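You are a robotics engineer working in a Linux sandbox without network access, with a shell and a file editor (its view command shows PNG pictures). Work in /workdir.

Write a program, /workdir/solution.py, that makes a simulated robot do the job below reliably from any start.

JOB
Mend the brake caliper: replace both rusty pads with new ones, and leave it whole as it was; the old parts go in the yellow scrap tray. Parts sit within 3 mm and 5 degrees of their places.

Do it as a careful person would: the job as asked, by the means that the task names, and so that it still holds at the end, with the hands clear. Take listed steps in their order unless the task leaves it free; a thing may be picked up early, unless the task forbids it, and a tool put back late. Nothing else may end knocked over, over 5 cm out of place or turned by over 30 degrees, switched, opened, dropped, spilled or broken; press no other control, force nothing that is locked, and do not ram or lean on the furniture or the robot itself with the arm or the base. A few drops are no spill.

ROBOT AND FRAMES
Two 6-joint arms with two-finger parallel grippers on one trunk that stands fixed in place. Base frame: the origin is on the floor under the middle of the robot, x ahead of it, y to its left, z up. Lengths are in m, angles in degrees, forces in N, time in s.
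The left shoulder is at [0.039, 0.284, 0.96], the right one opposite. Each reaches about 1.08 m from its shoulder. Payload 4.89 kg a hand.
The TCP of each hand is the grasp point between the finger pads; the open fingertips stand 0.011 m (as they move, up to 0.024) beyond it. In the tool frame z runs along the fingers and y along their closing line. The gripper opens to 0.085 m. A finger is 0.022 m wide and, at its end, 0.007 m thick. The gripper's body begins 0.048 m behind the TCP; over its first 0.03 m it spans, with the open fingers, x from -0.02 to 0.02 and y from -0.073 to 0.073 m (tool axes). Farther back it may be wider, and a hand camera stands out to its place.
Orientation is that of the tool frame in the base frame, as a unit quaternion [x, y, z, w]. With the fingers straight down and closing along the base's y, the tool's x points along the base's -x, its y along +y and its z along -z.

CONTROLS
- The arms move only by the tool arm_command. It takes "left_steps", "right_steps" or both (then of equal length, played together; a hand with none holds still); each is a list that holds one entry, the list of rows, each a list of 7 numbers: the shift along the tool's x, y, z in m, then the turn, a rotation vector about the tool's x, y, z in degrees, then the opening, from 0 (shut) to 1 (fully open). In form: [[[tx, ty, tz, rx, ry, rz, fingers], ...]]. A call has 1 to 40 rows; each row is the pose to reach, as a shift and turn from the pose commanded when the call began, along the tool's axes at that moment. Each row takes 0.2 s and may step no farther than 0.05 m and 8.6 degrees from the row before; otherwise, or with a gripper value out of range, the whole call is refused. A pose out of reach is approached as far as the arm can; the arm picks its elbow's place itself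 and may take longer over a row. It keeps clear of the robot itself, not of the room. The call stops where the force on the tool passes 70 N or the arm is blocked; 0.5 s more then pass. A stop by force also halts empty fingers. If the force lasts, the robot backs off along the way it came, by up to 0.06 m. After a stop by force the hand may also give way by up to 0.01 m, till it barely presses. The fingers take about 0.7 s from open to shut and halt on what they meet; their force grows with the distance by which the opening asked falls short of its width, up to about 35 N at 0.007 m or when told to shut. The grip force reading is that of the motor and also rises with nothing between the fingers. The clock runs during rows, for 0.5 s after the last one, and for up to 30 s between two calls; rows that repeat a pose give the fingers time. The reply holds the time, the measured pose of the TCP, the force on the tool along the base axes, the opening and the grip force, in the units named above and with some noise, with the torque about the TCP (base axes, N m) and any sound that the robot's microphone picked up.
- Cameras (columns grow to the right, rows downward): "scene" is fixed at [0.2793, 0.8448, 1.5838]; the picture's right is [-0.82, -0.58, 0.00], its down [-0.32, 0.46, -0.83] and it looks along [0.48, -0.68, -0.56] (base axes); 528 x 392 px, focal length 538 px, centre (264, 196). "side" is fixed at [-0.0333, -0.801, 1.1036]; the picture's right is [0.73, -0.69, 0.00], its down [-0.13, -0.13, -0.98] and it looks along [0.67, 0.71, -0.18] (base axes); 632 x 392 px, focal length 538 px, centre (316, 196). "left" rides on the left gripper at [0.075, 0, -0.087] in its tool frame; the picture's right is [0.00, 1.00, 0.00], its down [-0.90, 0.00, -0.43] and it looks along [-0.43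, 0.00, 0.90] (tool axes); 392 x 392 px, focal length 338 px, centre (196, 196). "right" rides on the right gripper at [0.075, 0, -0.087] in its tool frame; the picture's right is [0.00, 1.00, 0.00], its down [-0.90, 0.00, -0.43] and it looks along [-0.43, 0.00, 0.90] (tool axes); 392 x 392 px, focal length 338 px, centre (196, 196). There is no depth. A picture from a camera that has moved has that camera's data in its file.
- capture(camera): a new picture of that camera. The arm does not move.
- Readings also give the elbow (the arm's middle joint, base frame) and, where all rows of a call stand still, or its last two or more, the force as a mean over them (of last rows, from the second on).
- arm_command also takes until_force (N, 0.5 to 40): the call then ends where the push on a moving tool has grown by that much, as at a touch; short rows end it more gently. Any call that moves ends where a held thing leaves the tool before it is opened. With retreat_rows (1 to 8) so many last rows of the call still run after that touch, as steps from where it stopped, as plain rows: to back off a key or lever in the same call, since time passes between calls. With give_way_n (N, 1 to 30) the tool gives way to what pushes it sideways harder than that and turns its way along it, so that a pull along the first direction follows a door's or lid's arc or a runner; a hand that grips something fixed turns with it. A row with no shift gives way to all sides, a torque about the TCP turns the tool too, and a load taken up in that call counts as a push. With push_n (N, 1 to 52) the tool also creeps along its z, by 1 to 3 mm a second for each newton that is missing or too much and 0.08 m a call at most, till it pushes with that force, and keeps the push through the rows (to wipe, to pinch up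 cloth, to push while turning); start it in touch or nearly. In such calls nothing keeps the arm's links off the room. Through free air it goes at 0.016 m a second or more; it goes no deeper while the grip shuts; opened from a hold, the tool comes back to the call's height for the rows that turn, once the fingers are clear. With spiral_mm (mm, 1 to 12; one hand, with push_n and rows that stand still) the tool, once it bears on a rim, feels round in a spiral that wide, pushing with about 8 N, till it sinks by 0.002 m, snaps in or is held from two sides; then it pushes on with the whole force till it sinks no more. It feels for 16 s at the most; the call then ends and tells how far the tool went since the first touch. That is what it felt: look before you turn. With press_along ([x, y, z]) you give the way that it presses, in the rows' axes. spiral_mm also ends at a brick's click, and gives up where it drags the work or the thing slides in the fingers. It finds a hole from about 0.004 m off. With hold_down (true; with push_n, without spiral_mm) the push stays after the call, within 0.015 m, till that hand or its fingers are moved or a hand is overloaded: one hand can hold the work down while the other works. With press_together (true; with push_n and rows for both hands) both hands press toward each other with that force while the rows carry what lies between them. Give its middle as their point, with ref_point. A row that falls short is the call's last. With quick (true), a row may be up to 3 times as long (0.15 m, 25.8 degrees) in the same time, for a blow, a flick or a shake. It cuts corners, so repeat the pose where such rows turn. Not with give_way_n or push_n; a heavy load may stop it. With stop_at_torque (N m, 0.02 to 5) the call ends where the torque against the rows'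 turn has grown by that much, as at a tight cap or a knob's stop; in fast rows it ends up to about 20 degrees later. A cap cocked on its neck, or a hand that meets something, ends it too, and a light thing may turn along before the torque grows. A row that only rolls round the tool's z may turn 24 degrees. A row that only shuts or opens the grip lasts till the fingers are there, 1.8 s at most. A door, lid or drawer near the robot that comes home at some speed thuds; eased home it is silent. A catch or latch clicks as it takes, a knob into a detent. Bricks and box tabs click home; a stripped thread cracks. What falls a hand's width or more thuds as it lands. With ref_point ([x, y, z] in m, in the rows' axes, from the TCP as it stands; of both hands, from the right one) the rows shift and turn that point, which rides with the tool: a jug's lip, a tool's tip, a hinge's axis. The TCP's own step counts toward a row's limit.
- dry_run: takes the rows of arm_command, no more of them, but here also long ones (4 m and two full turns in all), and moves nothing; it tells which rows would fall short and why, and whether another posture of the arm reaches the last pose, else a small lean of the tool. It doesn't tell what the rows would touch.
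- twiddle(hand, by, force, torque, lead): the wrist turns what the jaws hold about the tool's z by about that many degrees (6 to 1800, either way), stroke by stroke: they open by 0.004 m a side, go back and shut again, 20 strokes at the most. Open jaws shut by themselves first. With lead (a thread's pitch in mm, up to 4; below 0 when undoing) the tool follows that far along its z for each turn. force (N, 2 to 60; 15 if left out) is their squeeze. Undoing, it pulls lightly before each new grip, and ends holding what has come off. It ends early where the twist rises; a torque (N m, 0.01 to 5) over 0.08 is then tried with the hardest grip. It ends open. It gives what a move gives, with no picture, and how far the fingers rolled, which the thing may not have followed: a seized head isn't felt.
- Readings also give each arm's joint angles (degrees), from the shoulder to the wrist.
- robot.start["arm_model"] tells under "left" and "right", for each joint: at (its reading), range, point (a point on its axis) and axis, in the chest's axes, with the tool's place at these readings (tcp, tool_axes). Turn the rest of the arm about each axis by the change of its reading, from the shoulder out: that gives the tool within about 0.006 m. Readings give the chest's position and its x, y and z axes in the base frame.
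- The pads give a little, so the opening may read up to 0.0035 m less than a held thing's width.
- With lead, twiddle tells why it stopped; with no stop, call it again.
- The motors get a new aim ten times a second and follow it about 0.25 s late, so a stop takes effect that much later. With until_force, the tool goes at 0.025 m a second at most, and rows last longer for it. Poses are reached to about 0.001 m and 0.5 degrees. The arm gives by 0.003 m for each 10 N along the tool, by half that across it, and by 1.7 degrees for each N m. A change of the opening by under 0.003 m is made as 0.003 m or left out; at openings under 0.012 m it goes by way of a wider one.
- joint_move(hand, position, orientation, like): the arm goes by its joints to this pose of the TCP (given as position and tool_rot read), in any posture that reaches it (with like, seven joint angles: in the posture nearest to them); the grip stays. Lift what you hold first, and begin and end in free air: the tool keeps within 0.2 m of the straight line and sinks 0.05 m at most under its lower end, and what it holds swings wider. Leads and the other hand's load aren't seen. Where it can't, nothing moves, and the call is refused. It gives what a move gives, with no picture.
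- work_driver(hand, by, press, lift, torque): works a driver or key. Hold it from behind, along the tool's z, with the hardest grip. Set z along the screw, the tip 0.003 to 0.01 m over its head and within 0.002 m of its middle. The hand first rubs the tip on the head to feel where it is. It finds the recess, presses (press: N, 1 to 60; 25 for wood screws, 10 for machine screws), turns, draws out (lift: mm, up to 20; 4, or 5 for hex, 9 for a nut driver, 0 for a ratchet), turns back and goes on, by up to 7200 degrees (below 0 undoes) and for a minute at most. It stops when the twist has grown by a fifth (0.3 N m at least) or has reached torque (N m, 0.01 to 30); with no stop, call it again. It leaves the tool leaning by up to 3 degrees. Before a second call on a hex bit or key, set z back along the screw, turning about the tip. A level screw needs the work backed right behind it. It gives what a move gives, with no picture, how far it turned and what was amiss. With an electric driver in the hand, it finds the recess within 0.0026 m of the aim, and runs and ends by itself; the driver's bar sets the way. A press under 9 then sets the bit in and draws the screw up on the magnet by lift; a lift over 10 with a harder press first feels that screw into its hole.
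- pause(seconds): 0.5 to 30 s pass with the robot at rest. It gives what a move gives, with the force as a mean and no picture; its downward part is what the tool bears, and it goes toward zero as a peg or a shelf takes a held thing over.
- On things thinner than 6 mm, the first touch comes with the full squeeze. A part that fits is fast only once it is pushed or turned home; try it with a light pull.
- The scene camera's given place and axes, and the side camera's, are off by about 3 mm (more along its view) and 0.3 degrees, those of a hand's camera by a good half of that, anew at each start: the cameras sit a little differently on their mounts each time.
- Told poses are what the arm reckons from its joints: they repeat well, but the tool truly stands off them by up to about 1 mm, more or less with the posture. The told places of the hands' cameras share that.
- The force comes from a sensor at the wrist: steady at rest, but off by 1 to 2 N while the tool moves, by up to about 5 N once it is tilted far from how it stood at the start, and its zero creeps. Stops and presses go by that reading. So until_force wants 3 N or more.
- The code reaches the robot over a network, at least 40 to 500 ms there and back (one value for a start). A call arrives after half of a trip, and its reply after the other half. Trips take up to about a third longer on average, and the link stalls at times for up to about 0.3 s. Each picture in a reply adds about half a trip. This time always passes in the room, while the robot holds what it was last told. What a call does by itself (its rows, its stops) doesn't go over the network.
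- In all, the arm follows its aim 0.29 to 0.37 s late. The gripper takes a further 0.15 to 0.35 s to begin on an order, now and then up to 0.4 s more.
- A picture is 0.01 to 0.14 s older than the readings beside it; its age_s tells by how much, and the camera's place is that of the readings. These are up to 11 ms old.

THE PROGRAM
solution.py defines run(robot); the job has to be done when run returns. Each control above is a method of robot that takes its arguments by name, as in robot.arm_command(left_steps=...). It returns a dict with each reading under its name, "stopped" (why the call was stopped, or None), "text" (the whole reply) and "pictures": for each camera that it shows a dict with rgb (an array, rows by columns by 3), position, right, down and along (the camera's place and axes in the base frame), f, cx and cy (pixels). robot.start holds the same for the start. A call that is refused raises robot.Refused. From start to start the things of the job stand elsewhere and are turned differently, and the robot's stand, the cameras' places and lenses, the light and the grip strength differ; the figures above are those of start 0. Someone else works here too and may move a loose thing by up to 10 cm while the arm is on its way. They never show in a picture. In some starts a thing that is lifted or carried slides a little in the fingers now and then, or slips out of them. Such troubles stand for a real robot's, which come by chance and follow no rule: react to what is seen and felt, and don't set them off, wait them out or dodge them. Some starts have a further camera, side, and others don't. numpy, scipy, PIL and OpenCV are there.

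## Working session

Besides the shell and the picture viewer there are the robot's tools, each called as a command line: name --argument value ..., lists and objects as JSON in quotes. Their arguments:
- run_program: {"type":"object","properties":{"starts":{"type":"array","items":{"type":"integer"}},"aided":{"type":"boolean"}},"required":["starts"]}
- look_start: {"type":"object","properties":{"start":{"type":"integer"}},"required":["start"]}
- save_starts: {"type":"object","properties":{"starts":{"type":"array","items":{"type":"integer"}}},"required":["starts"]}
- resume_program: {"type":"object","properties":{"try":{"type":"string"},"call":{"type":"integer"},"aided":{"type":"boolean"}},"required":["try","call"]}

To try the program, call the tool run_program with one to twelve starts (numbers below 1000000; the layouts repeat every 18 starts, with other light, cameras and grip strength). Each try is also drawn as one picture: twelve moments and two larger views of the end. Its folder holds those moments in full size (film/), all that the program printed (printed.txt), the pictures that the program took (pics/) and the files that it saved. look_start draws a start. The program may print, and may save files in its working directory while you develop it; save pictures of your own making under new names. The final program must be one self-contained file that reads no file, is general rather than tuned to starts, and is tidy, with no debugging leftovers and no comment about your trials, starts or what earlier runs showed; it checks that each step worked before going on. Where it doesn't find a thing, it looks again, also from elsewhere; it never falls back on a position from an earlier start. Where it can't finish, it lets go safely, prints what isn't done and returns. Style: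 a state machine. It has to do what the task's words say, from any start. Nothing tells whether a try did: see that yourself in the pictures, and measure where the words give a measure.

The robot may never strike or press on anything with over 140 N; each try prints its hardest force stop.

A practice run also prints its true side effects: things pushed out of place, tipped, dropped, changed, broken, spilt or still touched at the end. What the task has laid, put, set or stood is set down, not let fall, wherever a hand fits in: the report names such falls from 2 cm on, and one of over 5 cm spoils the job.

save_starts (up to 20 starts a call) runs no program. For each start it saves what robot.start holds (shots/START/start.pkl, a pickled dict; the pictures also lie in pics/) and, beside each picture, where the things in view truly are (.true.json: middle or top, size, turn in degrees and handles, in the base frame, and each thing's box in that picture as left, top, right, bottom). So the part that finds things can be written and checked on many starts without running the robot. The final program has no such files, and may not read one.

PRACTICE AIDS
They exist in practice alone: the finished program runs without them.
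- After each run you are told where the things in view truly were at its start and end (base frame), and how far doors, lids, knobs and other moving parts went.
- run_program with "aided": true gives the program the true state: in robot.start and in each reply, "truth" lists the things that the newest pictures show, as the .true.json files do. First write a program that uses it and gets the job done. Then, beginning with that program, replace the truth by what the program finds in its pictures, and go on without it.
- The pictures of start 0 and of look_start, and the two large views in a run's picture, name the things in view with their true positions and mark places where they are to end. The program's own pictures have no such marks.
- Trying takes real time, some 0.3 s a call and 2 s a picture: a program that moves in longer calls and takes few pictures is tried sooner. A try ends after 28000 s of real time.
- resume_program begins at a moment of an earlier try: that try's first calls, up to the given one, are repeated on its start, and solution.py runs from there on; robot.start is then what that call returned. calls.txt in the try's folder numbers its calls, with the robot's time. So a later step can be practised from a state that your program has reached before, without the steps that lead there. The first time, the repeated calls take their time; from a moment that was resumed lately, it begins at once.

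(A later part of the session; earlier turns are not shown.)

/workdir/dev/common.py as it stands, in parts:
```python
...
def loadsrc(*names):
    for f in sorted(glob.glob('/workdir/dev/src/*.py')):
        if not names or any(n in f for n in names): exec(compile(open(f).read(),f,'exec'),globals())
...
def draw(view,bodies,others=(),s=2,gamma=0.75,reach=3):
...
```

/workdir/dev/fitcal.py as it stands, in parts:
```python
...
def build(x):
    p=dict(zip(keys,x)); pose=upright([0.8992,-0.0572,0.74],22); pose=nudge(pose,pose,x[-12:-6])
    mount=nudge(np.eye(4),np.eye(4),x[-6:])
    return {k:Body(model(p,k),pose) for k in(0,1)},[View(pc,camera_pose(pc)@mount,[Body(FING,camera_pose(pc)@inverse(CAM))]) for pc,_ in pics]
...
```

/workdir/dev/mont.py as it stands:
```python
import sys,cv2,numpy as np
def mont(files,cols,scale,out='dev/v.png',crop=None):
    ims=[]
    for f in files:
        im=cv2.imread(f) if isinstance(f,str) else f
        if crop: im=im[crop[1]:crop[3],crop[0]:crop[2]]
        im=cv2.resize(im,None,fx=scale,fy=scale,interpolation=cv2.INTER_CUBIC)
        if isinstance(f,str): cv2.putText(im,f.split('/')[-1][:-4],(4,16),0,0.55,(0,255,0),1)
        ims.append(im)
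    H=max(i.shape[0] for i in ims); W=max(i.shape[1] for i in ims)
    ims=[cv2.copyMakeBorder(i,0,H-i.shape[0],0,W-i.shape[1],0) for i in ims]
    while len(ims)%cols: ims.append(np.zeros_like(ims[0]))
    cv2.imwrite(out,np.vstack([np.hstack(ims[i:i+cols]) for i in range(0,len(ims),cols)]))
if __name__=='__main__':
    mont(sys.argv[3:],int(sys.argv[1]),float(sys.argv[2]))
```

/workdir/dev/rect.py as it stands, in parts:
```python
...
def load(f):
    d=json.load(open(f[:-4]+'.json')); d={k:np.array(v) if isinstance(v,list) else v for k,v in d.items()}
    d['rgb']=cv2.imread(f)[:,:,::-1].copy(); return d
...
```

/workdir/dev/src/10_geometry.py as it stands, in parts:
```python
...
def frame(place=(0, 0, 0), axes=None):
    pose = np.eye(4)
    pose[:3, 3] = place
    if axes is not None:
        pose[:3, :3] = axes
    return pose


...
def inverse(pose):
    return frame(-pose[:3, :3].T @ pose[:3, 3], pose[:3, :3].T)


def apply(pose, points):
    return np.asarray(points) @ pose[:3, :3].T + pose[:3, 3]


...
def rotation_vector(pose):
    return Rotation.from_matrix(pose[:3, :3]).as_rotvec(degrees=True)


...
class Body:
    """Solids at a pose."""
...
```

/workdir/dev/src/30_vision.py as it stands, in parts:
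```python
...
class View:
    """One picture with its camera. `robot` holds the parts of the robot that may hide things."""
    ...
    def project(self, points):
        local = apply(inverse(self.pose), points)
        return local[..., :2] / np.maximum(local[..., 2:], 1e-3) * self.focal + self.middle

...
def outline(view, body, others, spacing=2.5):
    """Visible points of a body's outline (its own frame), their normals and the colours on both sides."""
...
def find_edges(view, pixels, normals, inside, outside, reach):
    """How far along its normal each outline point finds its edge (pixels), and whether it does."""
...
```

```bash
cd /workdir && cat dev/e3.py dev/e4.py; cat runs/004_start0/calls.txt | head -150
```

```text
def run(robot):
    A=Arm(robot,'right'); Lf=Arm(robot,'left')
    O=np.array([0.8992,-0.0572,0.74]); yaw=22; Rc=rz(yaw)
    W=lambda x,y,z: O+Rc@np.array([x,y,z])*1e-3
    def cap(c='right'): 
        o=robot.capture(camera=c); print([ (t['name'][:5],t['centre'],t['yaw'],t['tilt']) for t in o['truth'] if 'tilt' in t]); return o
    Rh=tool(-40,33,0,0); ph=W(12,54,67+6)-0.0243*Rh[:,2]
    print(stretch('left',ph,Rh))
    Lf.move(ph+[0,0,0.08],Rh,g=0); Lf.move(ph+[0,0,0.008],hold=2); Lf.show('above'); cap('left')
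    o=Lf.move(ph-[0,0,0.01],step=0.002,until_force=5); Lf.show('touch'); print(o['text'])
    for k in range(3):
        Lf.move(Lf.p-[0,0,0.002],hold=2); Lf.show('press')
    cap('scene'); cap('side')
    R=tool(yaw,30)
    for s,spot in((-1,[0.70,-0.36]),(1,[0.70,-0.42])):
        tip=W(-56,26*s,73.5); p=tip-0.0243*R[:,2]
        A.move(p-R[:,2]*0.05+[0,0,0.05],R,g=0.35); A.move(p-R[:,2]*0.03); A.move(p,R,step=0.01,hold=2); A.show('at')
        A.move(g=0); A.move(hold=2); A.show('grip'); cap(); cap('side')
        for k in [10,30,45,60,105]:
            A.move(p-Rc[:,0]*k*1e-3,step=0.004,hold=0); A.show('pull %d'%k); print(A.last['left_wrist_force'],A.last['left_position'])
        cap()
        R2=tool(0,30-4.3); t2=np.array(spot+[0.74+0.0115])-0.0243*R2[:,2]
        A.move(t2+[0,0,0.08],R2); A.move(t2); o=A.move(t2-[0,0,0.01],step=0.002,until_force=3); A.show('down'); cap()
        A.move(g=0.35); A.move(A.p+[0,0,0.06],hold=2); cap()
    Lf.move(Lf.p+[0,0,0.1]); Lf.move([0.6,0.3,1.05],tool(0))
    R=tool(yaw,45); A.move(A.p+[0,0,0.1]); A.move(A.view(W(-40,0,80),R,0.13)+[0,0,0.03],R,g=1,hold=2); cap()
    R=tool(yaw,25)
    for X,y in((-23.5,-0.085),(23.5,0.025)):
        tip=W(X+2,0,95.5); p=tip-0.024*R[:,2]
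        A.move(p+[0,0,0.04],R,g=0.45); A.move(p,step=0.01,hold=2); A.show('at'); A.move(g=0); A.move(hold=2); A.show('grip'); cap()
        for k in [2,5,10,30,50,75]:
            A.move(p+[0,0,k*1e-3],step=0.005,hold=2); A.show('lift %d'%k)
        cap()
        R2=tool(0,-20); q=np.array([0.735,y,0.90]); print(stretch('right',q,R2))
        A.move(q,R2,hold=2); cap()
        A.move([0.735,y,0.83]); 
        for z in (0.82,0.815,0.81,0.80,0.79,0.785):
            A.move([0.735,y,z],step=0.003,hold=2); A.show('down'); cap()
        A.move(g=0.5); A.move(A.p+[0,0,0.1],hold=2); cap()
    C=W(0,0,60)
    for dy,t,spin,dist in [(0,5,0,0.17),(0,35,0,0.2),(40,30,0,0.2),(-40,30,0,0.2),(0,25,90,0.19),(0,25,160,0.17)]:
        R=tool(yaw+dy,t,0,spin); p=A.view(C,R,dist)
        A.move(A.p+[0,0,max(0,0.92-A.p[2])],g=1)
        A.move([p[0],p[1],max(p[2],0.92)],R); A.move(p,R,hold=2); cap()
    cap('scene'); cap('side')
def run(robot):
    st=robot.start
    if 'right_position' not in st: st=robot.pause(seconds=0.5); robot.start=st
    print(st.keys())
    A=Arm(robot,'right'); Lf=Arm(robot,'left')
    O=np.array([0.8992,-0.0572,0.74]); yaw=22; Rc=rz(yaw)
    W=lambda x,y,z: O+Rc@np.array([x,y,z])*1e-3
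    def cap(c='right'): 
        o=robot.capture(camera=c); print([ (t['name'][:5],t['centre'],t['yaw'],t['tilt']) for t in o['truth'] if 'new' in t['name'] or 'red' in t['name']]); return o
    A.move(A.p+[0,0,0.05]); A.move([0.6,-0.3,1.0],tool(0))
    t=35
    for X,xr in((23.5,0.847),(-23.5,0.773)):
        R=tool(0,t); tip=np.array([xr+0.002,0.19,0.746+0.0705]); p=tip-0.024*R[:,2]
        Lf.move(p+[0,0,0.10],R,g=0.45); Lf.move(p+[0,0,0.04],hold=2); cap('left'); Lf.move(p,step=0.01,hold=2); Lf.show('at'); Lf.move(g=0); Lf.move(hold=2); Lf.show('grip'); cap('left')
        Lf.move(p+[0,0,0.03],step=0.005,hold=2); Lf.show('lift'); Lf.move(p+[0,0,0.11],hold=2); cap('left')
        R=tool(yaw,t)
        P=lambda dx,dy,dz: W(X+2+dx,dy,96.5+dz)-0.024*R[:,2]
        Lf.move(P(0,0,85),R,hold=2); cap('left')
        Lf.move(P(0,0,68),hold=2); cap('left')
        for dx,dy in [(0,0),(-2,0),(2,0),(-3.5,0),(3.5,0),(0,-2),(0,2),(0,-3.5),(0,3.5),(0,0)]:
            Lf.move(P(dx,dy,68),hold=1); 
            if (dx,dy)==(0,0): Lf.move(P(dx,dy,48),step=0.005,hold=2); cap('left')
            Lf.move(P(dx,dy,-4),step=0.004,until_force=8); print(dx,dy,np.round(Rc.T@(Lf.meas()[0]-P(0,0,0))*1e3,1),Lf.last['left_wrist_force'],Lf.last['stopped'] and 'stop'); 
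            if (dx,dy)==(0,0): cap('left')
            q=Lf.p.copy(); last=q
            Lf.move([q[0],q[1],P(0,0,68)[2]],step=0.006)
        cap('left')
        Lf.move(P(0,0,-4),step=0.004,until_force=8); Lf.move(g=0.45); Lf.move(Lf.p+[0,0,0.04],hold=2); cap('left'); Lf.move(Lf.p+[0,0,0.06])
    Rh=tool(-40,33,0,0); ph=W(12,54,67+6)-0.0243*Rh[:,2]
    Lf.move(ph+[0,0,0.08],Rh,g=0); Lf.move(ph+[0,0,0.003],hold=2); Lf.show('above')
    o=Lf.move(hold=10,push_n=30,hold_down=True,press_along=[float(v) for v in Rh.T@[0,0,-1]]); Lf.show('press'); print(o['text'])
    A.move([0.6,-0.3,0.8]); A.move([0.6,-0.4,0.8]); A.move([0.66,-0.5,0.8]); o=A.move([0.66,-0.5,0.72],step=0.003,until_force=4); print(o['text'])
    for k in range(3): print(robot.pause(seconds=20)['left_wrist_force'])
    A.move(A.p+[0,0,0.05]); print(A.last['text'])
    cap('scene')
    Lf.last=A.last; Lf.sync(); Lf.move(Lf.p+[0,0,0.03],hold=2); Lf.show('up')
1 3.3 s arm_command
2 5.0 s arm_command
3 5.1 s capture
4 7.2 s arm_command
5 8.5 s arm_command
6 9.8 s arm_command
7 11.1 s arm_command
8 11.2 s capture
9 11.4 s capture
10 14.6 s arm_command
11 16.0 s arm_command
12 17.9 s arm_command
13 19.4 s arm_command
14 20.7 s arm_command
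15 20.8 s capture
16 21.0 s capture
17 22.3 s arm_command
18 24.2 s arm_command
19 25.7 s arm_command
20 27.2 s arm_command
21 30.4 s arm_command
22 30.5 s capture
23 32.8 s arm_command
24 34.1 s arm_command
25 36.0 s arm_command
26 36.1 s capture
27 37.5 s arm_command
28 39.0 s arm_command
29 39.1 s capture
30 42.3 s arm_command
31 43.6 s arm_command
32 45.5 s arm_command
33 46.8 s arm_command
34 48.1 s arm_command
35 48.2 s capture
36 48.4 s capture
37 49.8 s arm_command
38 51.7 s arm_command
39 53.2 s arm_command
40 54.7 s arm_command
41 57.8 s arm_command
42 57.9 s capture
43 61.1 s arm_command
44 62.4 s arm_command
45 64.3 s arm_command
46 64.4 s capture
47 65.8 s arm_command
48 67.3 s arm_command
49 67.4 s capture
50 69.0 s arm_command
51 72.8 s arm_command
52 74.3 s arm_command
53 78.0 s arm_command
54 78.1 s capture
55 80.3 s arm_command
56 82.4 s arm_command
57 83.9 s arm_command
58 85.2 s arm_command
59 85.3 s capture
60 86.6 s arm_command
61 87.9 s arm_command
62 89.5 s arm_command
63 91.5 s arm_command
64 93.7 s arm_command
65 95.8 s arm_command
66 95.9 s capture
67 98.9 s arm_command
68 99.0 s capture
69 100.3 s arm_command
70 102.3 s arm_command
71 102.4 s capture
72 104.0 s arm_command
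73 104.1 s capture
74 105.6 s arm_command
75 105.9 s capture
76 107.8 s arm_command
77 108.0 s capture
78 109.9 s arm_command
79 110.0 s capture
80 111.6 s arm_command
81 111.7 s capture
82 113.1 s arm_command
83 115.0 s arm_command
84 115.1 s capture
85 117.8 s arm_command
86 119.9 s arm_command
87 121.2 s arm_command
88 122.5 s arm_command
89 122.6 s capture
90 124.0 s arm_command
91 125.4 s arm_command
92 126.9 s arm_command
93 129.0 s arm_command
94 131.1 s arm_command
95 133.2 s arm_command
96 133.3 s capture
97 136.3 s arm_command
98 136.4 s capture
99 137.8 s arm_command
100 139.7 s arm_command
101 139.8 s capture
102 141.3 s arm_command
103 141.4 s capture
104 143.0 s arm_command
105 143.1 s capture
106 145.1 s arm_command
107 145.2 s capture
108 147.3 s arm_command
109 147.4 s capture
110 149.0 s arm_command
111 149.1 s capture
112 150.5 s arm_command
113 152.4 s arm_command
114 152.5 s capture
115 154.2 s arm_command
116 156.3 s arm_command
117 157.8 s arm_command
118 157.9 s capture
119 159.3 s arm_command
120 161.0 s arm_command
121 162.5 s arm_command
122 162.6 s capture
123 163.7 s arm_command
124 165.8 s arm_command
125 167.3 s arm_command
126 167.4 s capture
127 168.6 s arm_command
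128 172.2 s arm_command
129 173.7 s arm_command
130 173.8 s capture
131 175.0 s arm_command
132 177.7 s arm_command
133 179.2 s arm_command
134 179.3 s capture
135 180.5 s arm_command
136 183.6 s arm_command
137 185.3 s arm_command
138 185.4 s capture
139 185.5 s capture
140 185.7 s capture
```

```bash
cd /workdir && python3 dev/mont.py 2 1.3 start0/pics/000_scene.png start0/pics/000_side.png start0/pics/000_left.png start0/pics/000_right.png; ls runs/00*/pics | head -300 | tr '\n' ' '
```

```text
runs/002_start0/pics: 000_left.json 000_left.png 000_right.json 000_right.png 000_scene.json 000_scene.png 000_side.json 000_side.png 005_right.json 005_right.png 009_right.json 009_right.png 014_right.json 014_right.png 019_right.json 019_right.png 024_right.json 024_right.png 029_right.json 029_right.png 034_right.json 034_right.png 039_right.json 039_right.png  runs/003_start0/pics: 000_left.json 000_left.png 000_right.json 000_right.png 000_scene.json 000_scene.png 000_side.json 000_side.png 002_left.json 002_left.png 005_left.json 005_left.png 007_left.json 007_left.png 011_right.json 011_right.png 014_right.json 014_right.png 016_right.json 016_right.png 020_right.json 020_right.png 022_right.json 022_right.png 026_right.json 026_right.png 049_right.json 049_right.png 051_right.json 051_right.png 054_right.json 054_right.png 085_right.json 085_right.png 091_right.json 091_right.png 093_right.json 093_right.png 094_scene.json 094_scene.png 095_side.json 095_side.png  runs/004_start0/pics: 000_left.json 000_left.png 000_right.json 000_right.png 000_scene.json 000_scene.png 000_side.json 000_side.png 003_left.json 003_left.png 010_scene.json 010_scene.png 011_side.json 011_side.png 018_right.json 018_right.png 019_side.json 019_side.png 027_right.json 027_right.png 032_right.json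 032_right.png 035_right.json 035_right.png 043_right.json 043_right.png 044_side.json 044_side.png 051_right.json 051_right.png 056_right.json 056_right.png 060_right.json 060_right.png 067_right.json 067_right.png 073_right.json 073_right.png 082_right.json 082_right.png 084_right.json 084_right.png 088_right.json 088_right.png 090_right.json 090_right.png 092_right.json 092_right.png 095_right.json 095_right.png 097_right.json 097_right.png 099_right.json 099_right.png 103_right.json 103_right.png 109_right.json 109_right.png 117_right.json 117_right.png 120_right.json 120_right.png 123_right.json 123_right.png 125_right.json 125_right.png 127_right.json 127_right.png 130_right.json 130_right.png 132_right.json 132_right.png 134_right.json 134_right.png 137_right.json 137_right.png 142_right.json 142_right.png 147_right.json 147_right.png 151_right.json 151_right.png 156_right.json 156_right.png 160_right.json 160_right.png 165_right.json 165_right.png 166_scene.json 166_scene.png 167_side.json 167_side.png  runs/005_start0/pics: 171_left.json 171_left.png 175_left.json 175_left.png 178_left.json 178_left.png 181_left.json 181_left.png 183_left.json 183_left.png 186_left.json 186_left.png 188_left.json 188_left.png 222_left.json 222_left.png 224_left.json 224_left.png 226_left.json 226_left.png 230_left.json 230_left.png 235_left.json 235_left.png 239_left.json 239_left.png 242_left.json 242_left.png 245_left.json 245_left.png 247_left.json 247_left.png 250_left.json 250_left.png 252_left.json 252_left.png 283_left.json 283_left.png 285_left.json 285_left.png 288_left.json 288_left.png 292_left.json 292_left.png 308_scene.json 308_scene.png 
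```

View /workdir/dev/v.png

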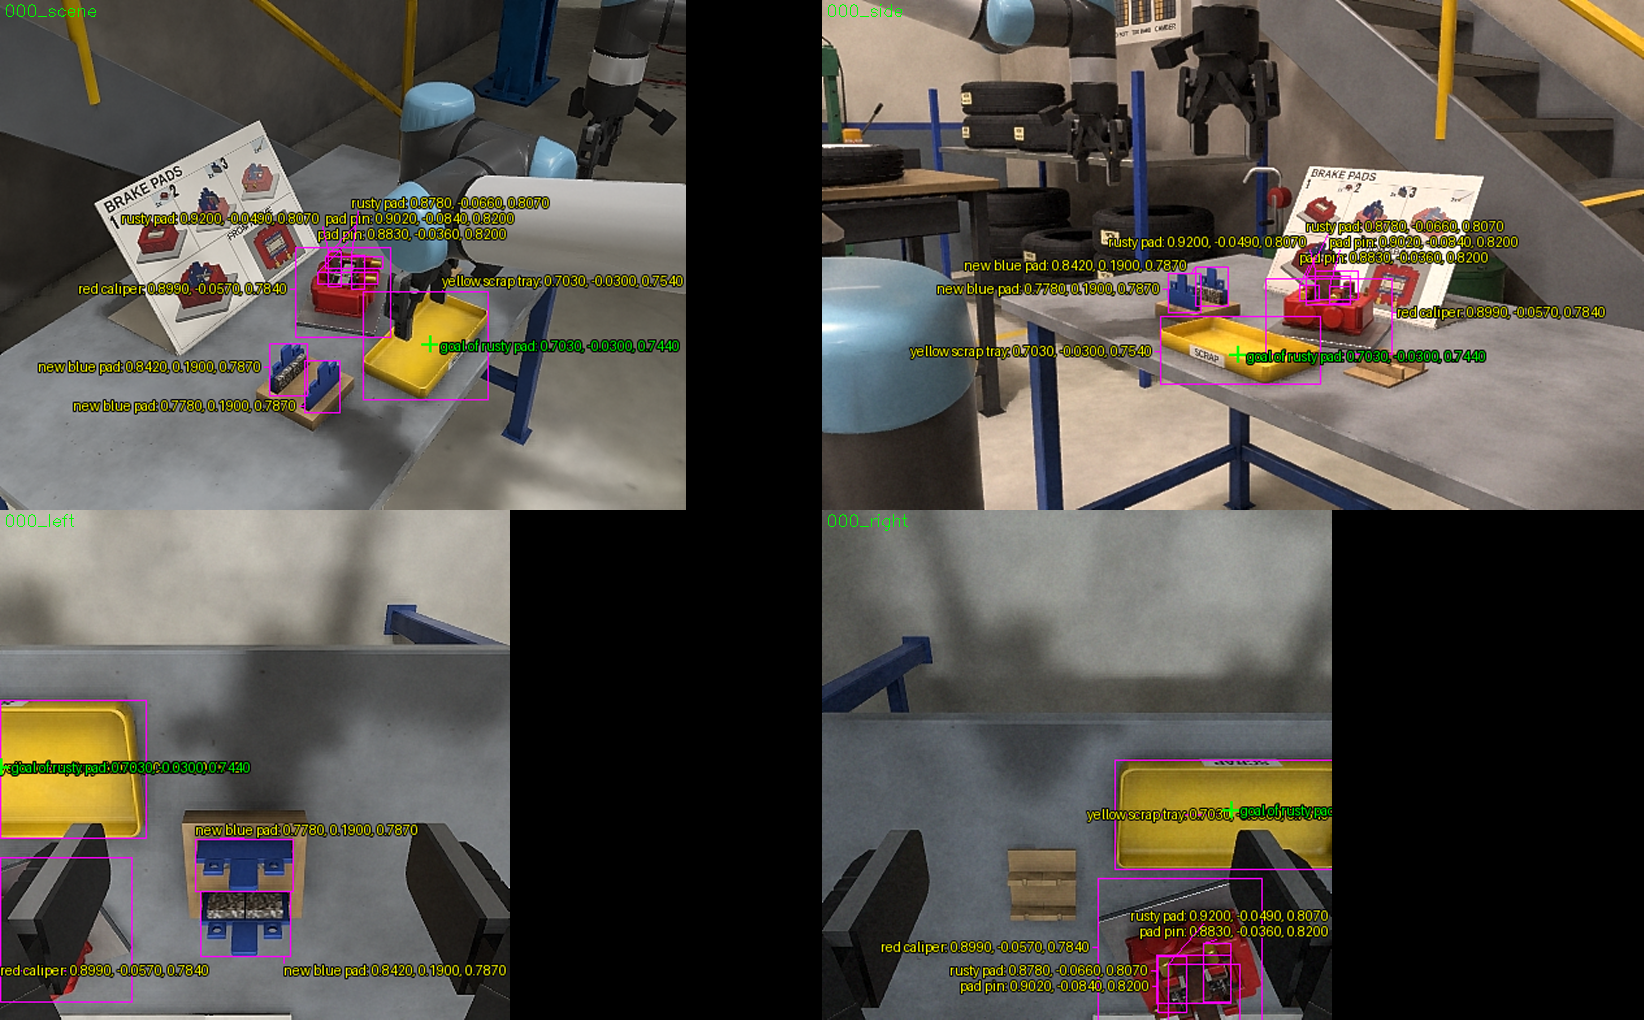

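```bash
cd /workdir && python3 dev/mont.py 4 1.2 runs/003_start0/pics/{002,005,007}_left.png runs/003_start0/pics/{011,014,016}_right.png runs/004_start0/pics/{018,027,032,035,067,073}_right.png
```

```text
(no output)
```

View /workdir/dev/v.png

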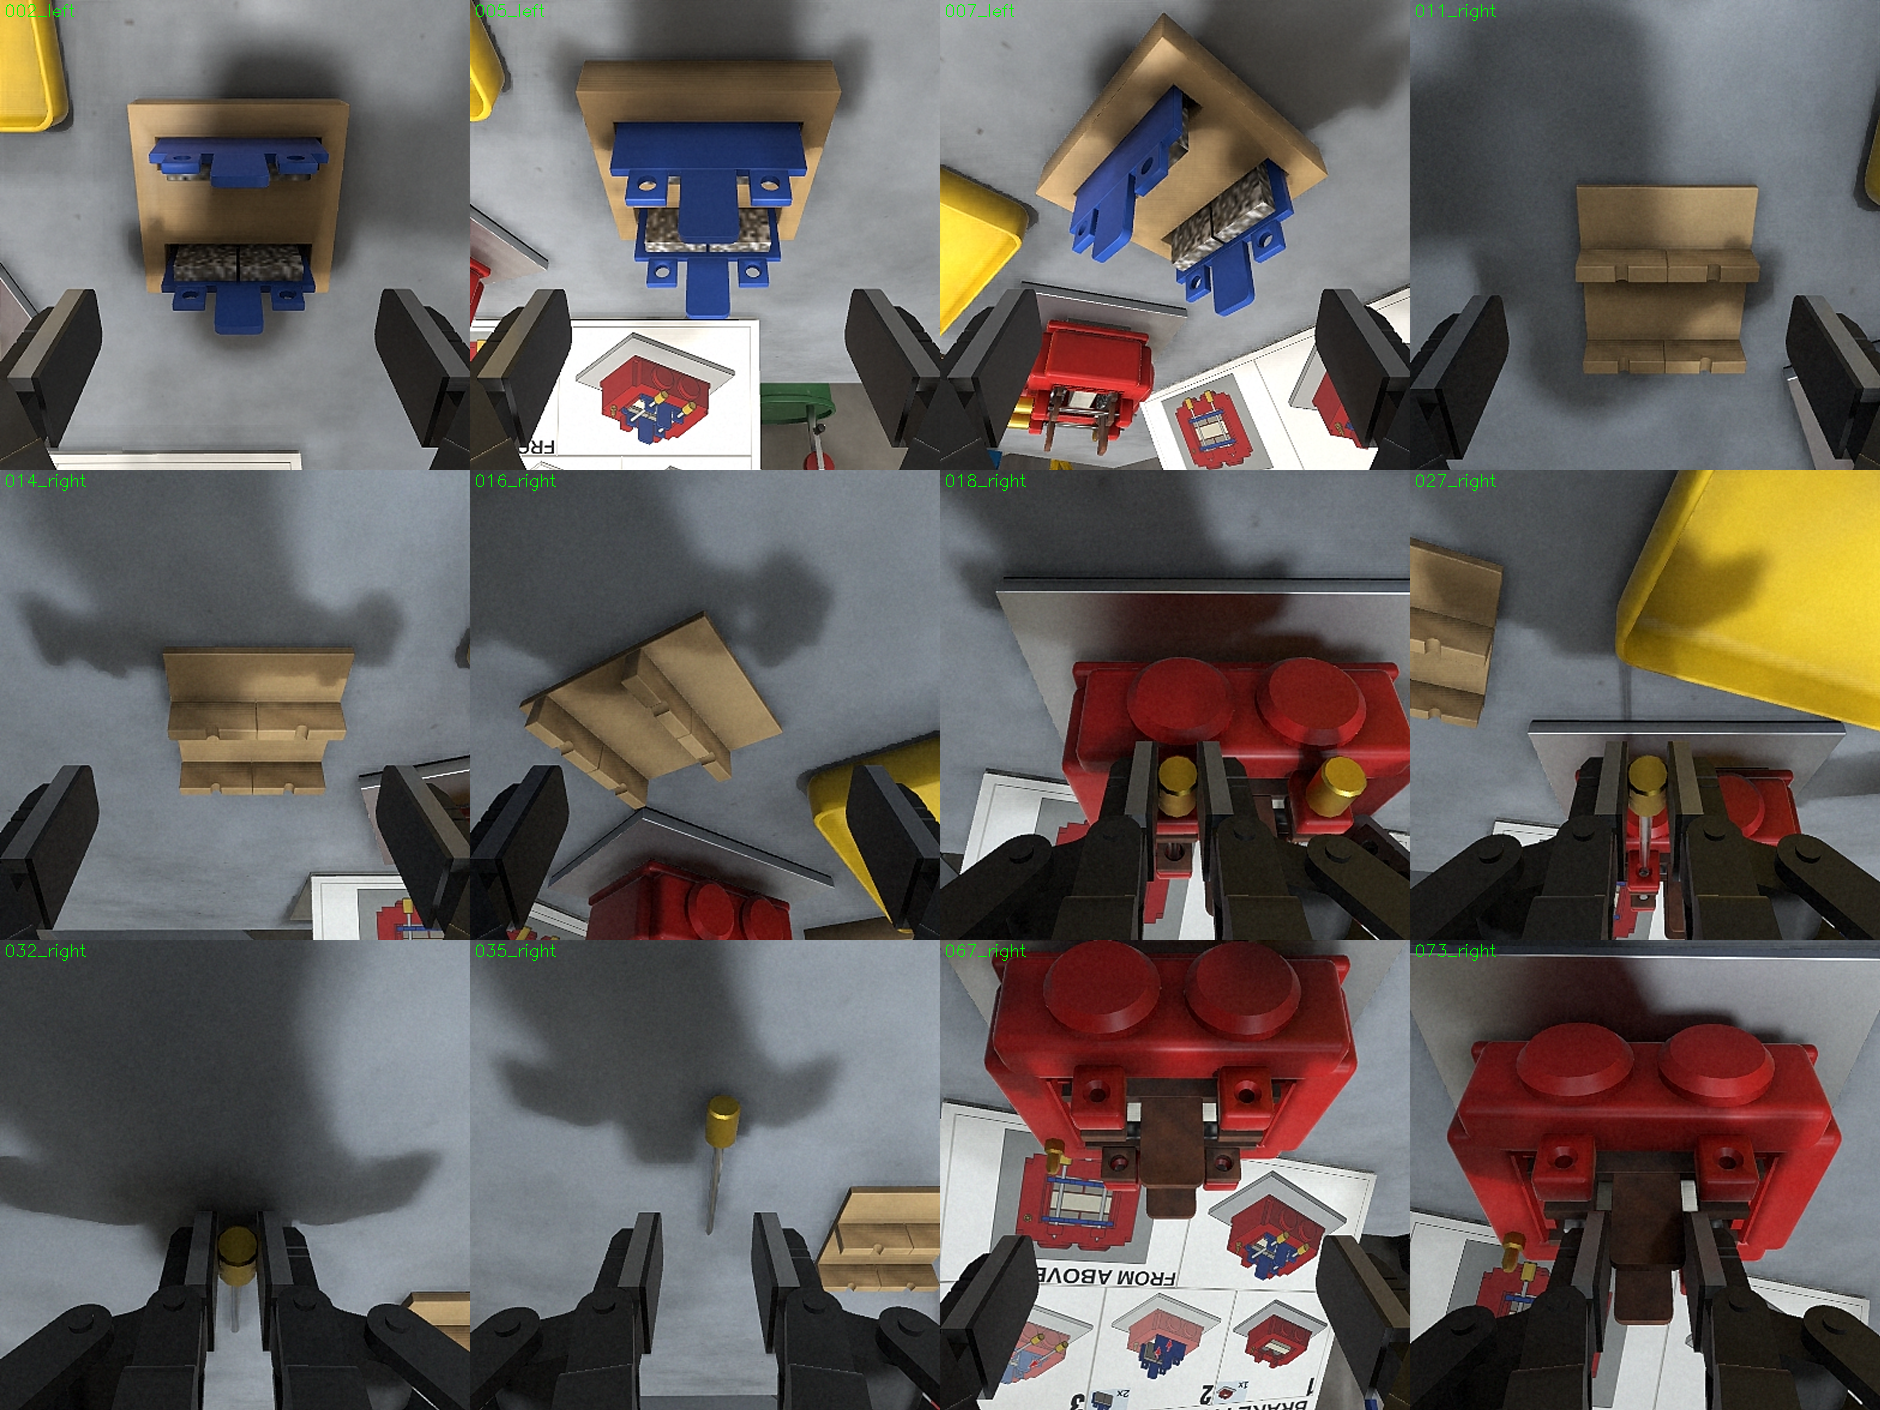

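```bash
cd /workdir && python3 dev/mont.py 4 1.1 runs/005_start0/pics/{171,175,178,181,183,186,226,245}_left.png runs/004_start0/pics/{082,084,099,103}_right.png; python3 -c "
import pickle,json
s=pickle.load(open('shots/0/start.pkl','rb')); print(s.keys()); print(json.dumps(s['arm_model']['right']))
import numpy as np
for i in range(18):
    s=pickle.load(open(f'shots/{i}/start.pkl','rb')); print(i,s['left_position'],s['right_position'],s['chest position'],list(s['pictures']),round(s['pictures']['left']['f']),s['pictures']['left']['rgb'].shape)
"
```

```text
dict_keys(['stopped', 'text', 'time_s', 'left_position', 'left_tool_rot', 'left_wrist_force', 'left_moment', 'left_finger_gap', 'left_grasp_force', 'left_joint angles', 'left_elbow', 'right_position', 'right_tool_rot', 'right_wrist_force', 'right_moment', 'right_finger_gap', 'right_grasp_force', 'right_joint angles', 'right_elbow', 'chest position', 'chest axes', 'pictures', 'arm_model'])
{"at": [10.1, 1.08, 0.0, 98.65, 99.72, 89.95, 10.1], "range": [[-170.0, 170.0], [-95.0, 112.0], [0.0, 0.0], [2.0, 164.0], [-66.0, 273.0], [-170.0, 170.0], [-175.0, 175.0]], "point": [[0.06, -0.42, 0.0], [0.0358, -0.2841, 0.0], [0.0358, -0.2841, 0.0], [0.0666, -0.4117, 0.4249], [0.447, -0.3439, 0.3587], [0.4247, -0.2189, 0.3587], [0.5232, -0.2013, 0.2587]], "axis": [[0.0, 0.0, 1.0], [-0.1754, 0.9845, 0.0], [0.0, 0.0, 0.0], [-0.1754, 0.9845, 0.0], [0.1754, -0.9845, 0.0], [-0.9845, -0.1754, 0.0], [-0.0002, 0.0008, -1.0]], "slides": [false, false, false, false, false, false, false], "tcp": [0.5231, -0.2012, 0.1167], "tool_axes": [[-1.0, 0.0001, 0.0002], [0.0001, 1.0, 0.0008], [-0.0002, 0.0008, -1.0]]}
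0 [0.6049, 0.2002, 1.0156] [0.523, -0.2012, 1.0767] [-0.0001, -0.0001, 0.9601] ['scene', 'right', 'left', 'side'] 338 (392, 392, 3)
1 [0.5422, 0.1434, 1.0213] [0.6113, -0.3476, 1.0404] [0.0, -0.0001, 0.9601] ['scene', 'right', 'left', 'side'] 338 (392, 392, 3)
2 [0.7116, 0.3185, 1.0122] [0.5917, -0.226, 1.0361] [0.0, 0.0001, 0.96] ['scene', 'right', 'left', 'side'] 338 (392, 392, 3)
3 [0.6519, 0.2102, 1.0475] [0.5418, -0.2804, 1.0959] [0.0001, 0.0001, 0.96] ['scene', 'right', 'left', 'side'] 338 (392, 392, 3)
4 [0.6773, 0.3993, 1.067] [0.6764, -0.2784, 1.0319] [0.0001, -0.0, 0.96] ['scene', 'right', 'left', 'side'] 338 (392, 392, 3)
5 [0.6, 0.1309, 1.012] [0.6962, -0.3372, 1.0248] [0.0, -0.0, 0.96] ['scene', 'right', 'left', 'side'] 338 (392, 392, 3)
6 [0.543, 0.1387, 1.0292] [0.5306, -0.3591, 1.004] [-0.0001, -0.0002, 0.9598] ['scene', 'right', 'left', 'side'] 338 (392, 392, 3)
7 [0.6089, 0.1592, 1.0523] [0.5305, -0.3067, 1.0478] [-0.0, -0.0, 0.9598] ['scene', 'right', 'left', 'side'] 338 (392, 392, 3)
8 [0.5338, 0.1714, 1.0725] [0.5303, -0.2759, 1.0696] [0.0, -0.0, 0.96] ['scene', 'right', 'left', 'side'] 338 (392, 392, 3)
9 [0.6207, 0.2159, 1.0231] [0.6559, -0.2724, 1.0787] [-0.0, -0.0002, 0.96] ['scene', 'right', 'left', 'side'] 338 (392, 392, 3)
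10 [0.5294, 0.1845, 1.1039] [0.5656, -0.3101, 1.0644] [0.0001, 0.0001, 0.96] ['scene', 'right', 'left', 'side'] 338 (392, 392, 3)
11 [0.6022, 0.3288, 1.0799] [0.6241, -0.2909, 1.0953] [0.0, 0.0, 0.9601] ['scene', 'right', 'left', 'side'] 338 (392, 392, 3)
12 [0.5569, 0.2577, 1.0508] [0.5795, -0.3233, 1.0509] [0.0002, -0.0002, 0.9601] ['scene', 'right', 'left', 'side'] 338 (392, 392, 3)
13 [0.5828, 0.3442, 1.0541] [0.5094, -0.2339, 1.0432] [0.0, -0.0, 0.9599] ['scene', 'right', 'left', 'side'] 338 (392, 392, 3)
14 [0.5401, 0.1506, 1.0637] [0.6991, -0.3596, 1.0447] [0.0, 0.0001, 0.9599] ['scene', 'right', 'left', 'side'] 338 (392, 392, 3)
15 [0.5306, 0.1804, 1.1053] [0.5641, -0.3515, 1.0603] [0.0001, -0.0, 0.9601] ['scene', 'right', 'left', 'side'] 338 (392, 392, 3)
16 [0.5418, 0.1438, 1.1111] [0.68, -0.385, 1.0476] [0.0002, 0.0001, 0.9601] ['scene', 'right', 'left', 'side'] 338 (392, 392, 3)
17 [0.7021, 0.3367, 1.0331] [0.524, -0.198, 1.0969] [-0.0003, -0.0, 0.9599] ['scene', 'right', 'left', 'side'] 338 (392, 392, 3)
```

View /workdir/dev/v.png

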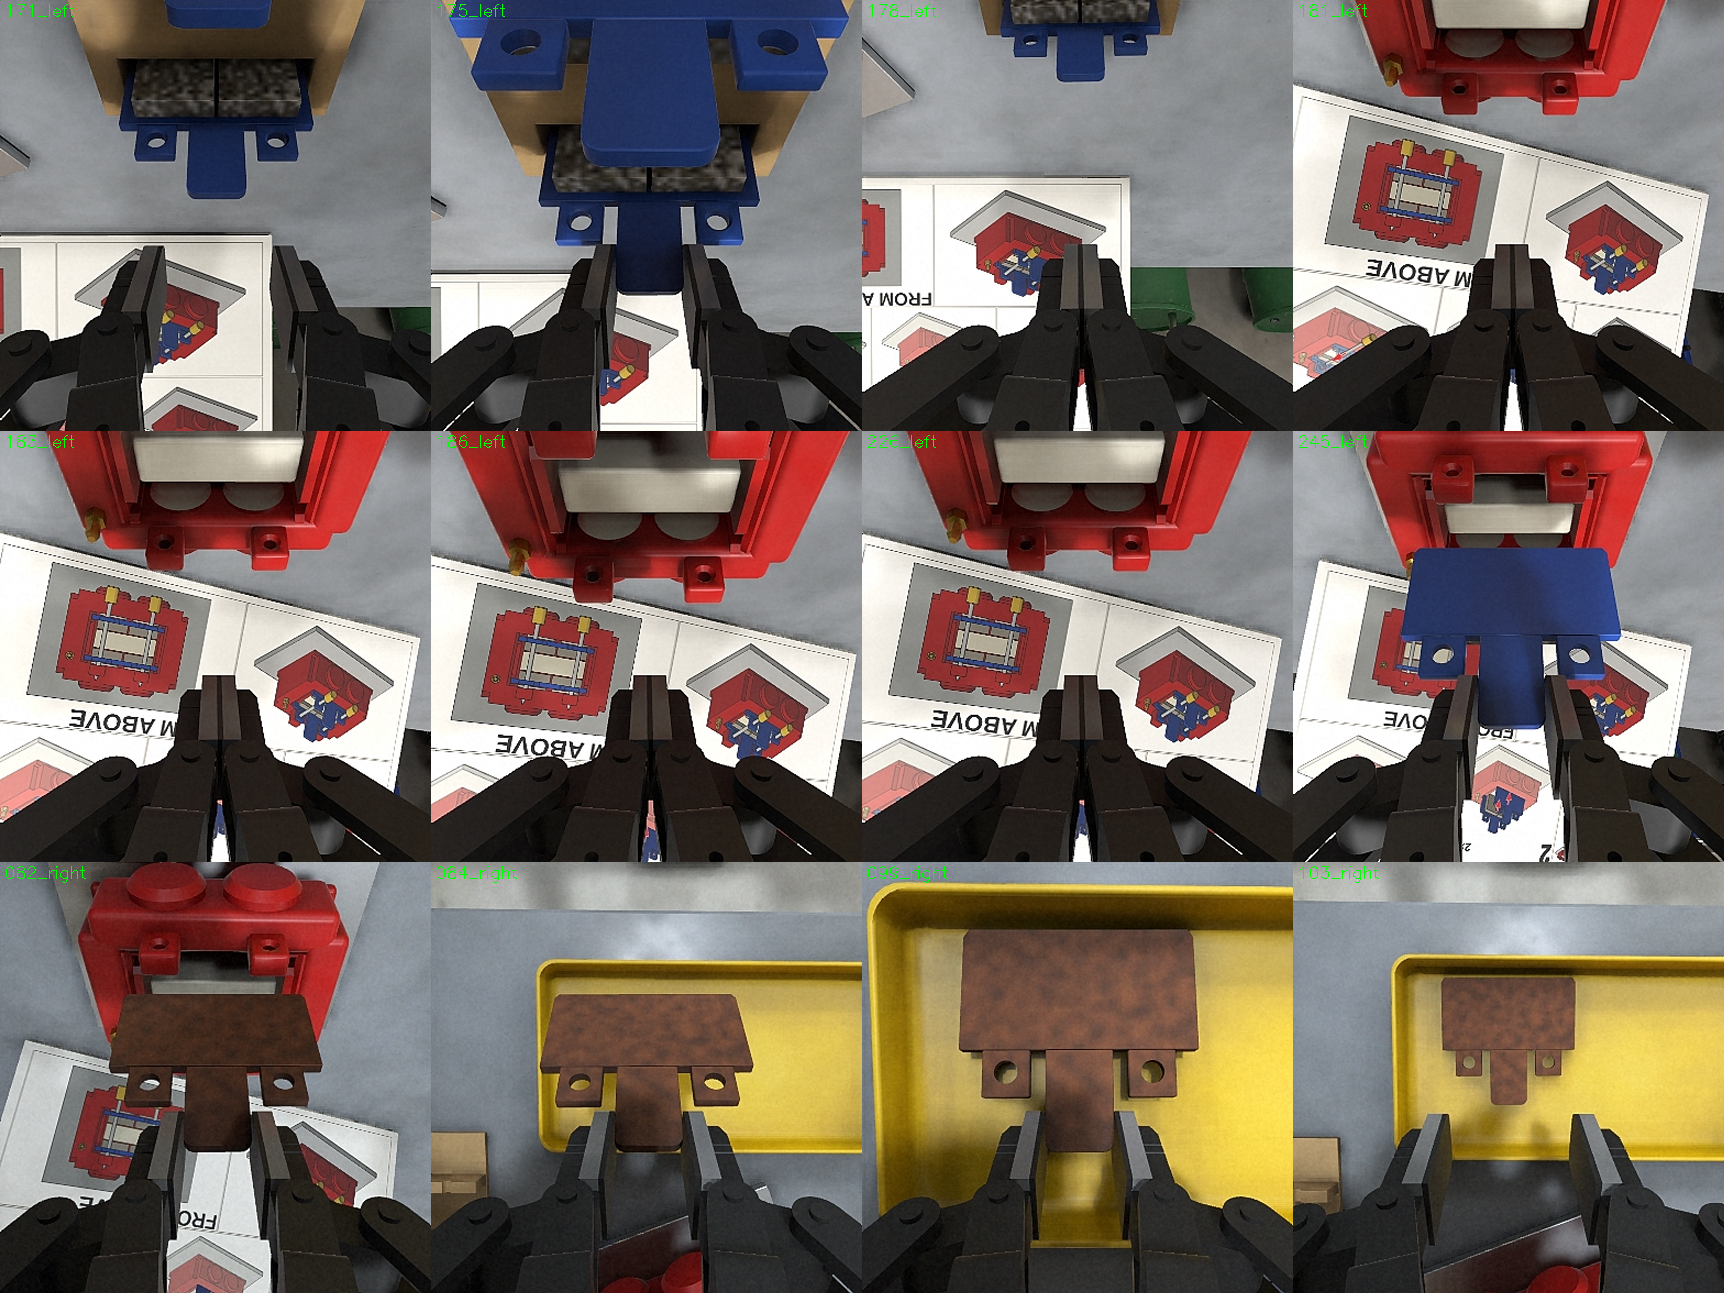

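```bash
cd /workdir && cat runs/005_start0/pics/245_left.json; echo; python3 - <<'E'
import pickle
s=pickle.load(open('shots/3/start.pkl','rb')); p=s['pictures']['left']; print({k:v for k,v in p.items() if k!='rgb'}); print(s['left_tool_rot'],s['left_position'])
E
cat >> dev/common.py <<'E'
def fitdims(build,P,sig,reaches=(8,6,4,3,3,2,2),show=None,s=1.5,cols=3):
    """build(dict)->list of (view,[bodies fitted],[others])"""
    keys=list(P); x=np.array([P[k] for k in keys],float); x0=x.copy(); sg=np.array([sig(k) for k in keys])
    for reach in reaches:
        T=[]
        for v,Bs,Os in build(dict(zip(keys,x))):
            for b in Bs:
                Pn,N,I,O=outline(v,b,[o for o in Bs+Os if o is not b])
                if not len(Pn): T.append(None); continue
                uv=v.project(apply(b.pose,Pn)); off,good=find_edges(v,uv,N,I,O,reach)
                Pn,N,uv,off=Pn[good],N[good],uv[good],off[good]
                own=np.argmin([np.abs((Pn@q.planes[:,:3].T+q.planes[:,3]).max(1))+(0 if q.exact else 1) for q in b.solids],0)
                T.append((N,(uv*N).sum(1)+off,own))
        def res(x):
            out=[]; it=iter(T)
            for v,Bs,Os in build(dict(zip(keys,x))):
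                for b in Bs:
                    t=next(it)
                    if t is None: continue
                    N,at,own=t; r=np.zeros(len(N))
                    for j in np.unique(own):
                        m=own==j; q=v.project(apply(b.pose,b.solids[j].points)); r[m]=(N[m]@q.T).max(1)-at[m]
                    out.append(r)
            return np.concatenate(out)
        r=res(x); J=np.column_stack([(res(x+e*0.05)-res(x-e*0.05))/0.1 for e in np.eye(len(x))]); d=np.zeros(len(x))
        for _ in range(5):
            w=1/(1+((r+J@d)/max(0.5,reach/4))**2)**2
            d=-np.linalg.solve((J.T*w)@J+np.diag(1/sg**2),(J.T*w)@r+(x-x0)/sg**2)
        x+=d
    print(len(r),'median',np.median(np.abs(r))); R=dict(zip(keys,x)); print({k:round(float(v),2) for k,v in R.items()})
    L=build(R); mont([draw(v,Bs,Os,s=s) for v,Bs,Os in ([L[i] for i in show] if show else L)],cols,1)
    return R
def six(p,n): return np.array([p[n+c] for c in 'xyzabc'])
def sixp(n): return {n+c:0. for c in 'xyzabc'}
E
cat > dev/fitfing.py <<'E'
exec(open('dev/common.py').read()); loadsrc('10_','30_')
np.set_printoptions(precision=2,suppress=True,linewidth=200)
CAM=frame([0.075,0,-0.087],Rotation.from_matrix(np.column_stack([[0,1,0],[-0.9012,0,-0.4334],[-0.4334,0,0.9012]])).as_matrix())
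def fingers(g,tip,w=11):
    return [b for s in(-1,1) for b in (box('rubber',(-w,w),(s*g/2,s*(g/2+1.5)),(tip-37.5,tip)),box('rubber',(-w,w),(s*(g/2+1.5),s*(g/2+7)),(tip-37.5,tip),exact=False),box('rubber',(-13,13),(s*(g/2+2),s*(g/2+20)),(tip-70,tip-30),exact=False))]
ims=[];E=[]
for i in range(18):
    s=pickle.load(open(f'shots/{i}/start.pkl','rb'))
    for h in HANDS:
        v=View(s['pictures'][h],CAM)
        b,sup=fit(Body(fingers(85.2,11),np.eye(4)),[v],[],(2,2,2,.2,.2,.2),anchor=CAM,reaches=(12,6,3,2))
        d=inverse(CAM)@inverse(b.pose)@CAM; e=np.r_[d[:3,3]/MM,rotation_vector(d)]; E.append(e); print(i,h,e,round(sup,2),s[h+'_finger_gap'])
        if i<4: ims.append(draw(v,[b],s=2.3,gamma=0.6)[500:])
print(np.mean(E,0),np.std(E,0)); mont(ims,2,1)
E
python3 dev/fitfing.py
```

```text
{"position": [0.7632, -0.1108, 0.9706], "right": [-0.3704, 0.9288, 0.0034], "down": [0.4595, 0.1801, 0.8697], "along": [0.8073, 0.3237, -0.4934], "f": 338.0, "cx": 196.0, "cy": 196.0, "age_s": 0.038}
{'position': array([0.5773, 0.2112, 1.1357]), 'right': array([2.5e-03, 1.0e+00, 2.0e-04]), 'down': array([ 0.9025, -0.0024,  0.4307]), 'along': array([ 4.307e-01, -9.000e-04, -9.025e-01]), 'f': 338.0, 'cx': 196.0, 'cy': 196.0, 'age_s': 0.044}
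[0.001, 1.0, 0.0, 0.0] [0.6519, 0.2102, 1.0475]
0 right [-0.78 -0.09 -0.85  0.    0.02  0.05] 0.91 0.0852
0 left [-1.02  1.44 -2.82 -0.04 -0.01  0.03] 0.89 0.0852
1 right [-0.53 -0.09 -1.31  0.   -0.02  0.01] 0.82 0.0853
1 left [-1.1   1.18 -1.66 -0.02  0.02  0.08] 0.86 0.0853
2 right [ 0.53  1.14  1.4  -0.01  0.02  0.01] 0.77 0.0851
2 left [ 0.44  0.26  0.86 -0.   -0.03 -0.05] 0.9 0.0851
3 right [-0.8   0.17  0.08 -0.01  0.01  0.04] 0.84 0.0851
3 left [ 0.86  0.91 -0.05 -0.01 -0.01 -0.06] 0.88 0.0851
4 right [-0.83  0.45  2.03  0.   -0.01  0.02] 0.9 0.0852
4 left [-2.49 -0.29 -0.39  0.01 -0.04  0.04] 0.85 0.0852
5 right [-0.56  0.86 -0.33 -0.01 -0.05 -0.06] 0.88 0.0851
5 left [-0.91 -1.2   2.79  0.03 -0.04 -0.02] 0.89 0.0851
6 right [ 0.39 -0.45  3.39  0.03  0.02  0.03] 0.84 0.0853
6 left [0.11 0.37 4.7  0.03 0.02 0.05] 0.89 0.0853
7 right [ 0.67 -0.34  1.82  0.01 -0.01 -0.07] 0.84 0.0853
7 left [ 0.05  1.82 -1.29 -0.03  0.   -0.01] 0.81 0.0853
8 right [ 1.06  0.27 -1.88 -0.01 -0.   -0.06] 0.8 0.0852
8 left [-1.53  0.82 -1.01 -0.01 -0.02  0.04] 0.9 0.0852
9 right [-1.11 -0.04 -1.03 -0.   -0.05 -0.03] 0.87 0.0853
9 left [ 0.44  1.43 -1.57 -0.03  0.01  0.01] 0.88 0.0853
10 right [ 1.31  0.87  1.2  -0.01  0.03 -0.01] 0.89 0.0853
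10 left [-0.36  0.08  4.27  0.02 -0.01 -0.  ] 0.88 0.0853
11 right [-1.57  0.34 -0.3  -0.01 -0.07 -0.06] 0.89 0.0851
11 left [ 1.41 -0.2  -0.61  0.    0.04  0.  ] 0.9 0.0851
12 right [ 0.16  0.53 -1.71 -0.02 -0.05 -0.09] 0.76 0.0853
12 left [ 0.31  0.38  0.68 -0.   -0.03 -0.07] 0.89 0.0853
13 right [-0.36 -0.08 -3.09 -0.02 -0.02 -0.02] 0.87 0.0852
13 left [-0.29 -0.27 -2.26 -0.01  0.01  0.02] 0.64 0.0852
14 right [-1.44  0.27  2.71  0.01 -0.06 -0.04] 0.85 0.0853
14 left [0.1  0.18 2.42 0.02 0.03 0.03] 0.88 0.0853
15 right [ 0.74  0.52 -1.33 -0.01 -0.01 -0.06] 0.84 0.0851
15 left [-0.46 -1.11 -1.41  0.01 -0.05 -0.05] 0.9 0.0851
16 right [ 0.98  1.18  0.68 -0.02  0.02 -0.01] 0.89 0.0852
16 left [-0.51  0.93 -1.71 -0.02  0.03  0.06] 0.83 0.0852
17 right [ 1.67 -0.65 -0.45  0.    0.01 -0.04] 0.9 0.0853
17 left [-0.84  1.35 -1.3  -0.03 -0.03  0.01] 0.87 0.0853
[-0.17  0.36  0.02 -0.   -0.01 -0.01] [0.94 0.7  1.94 0.02 0.03 0.04]
```

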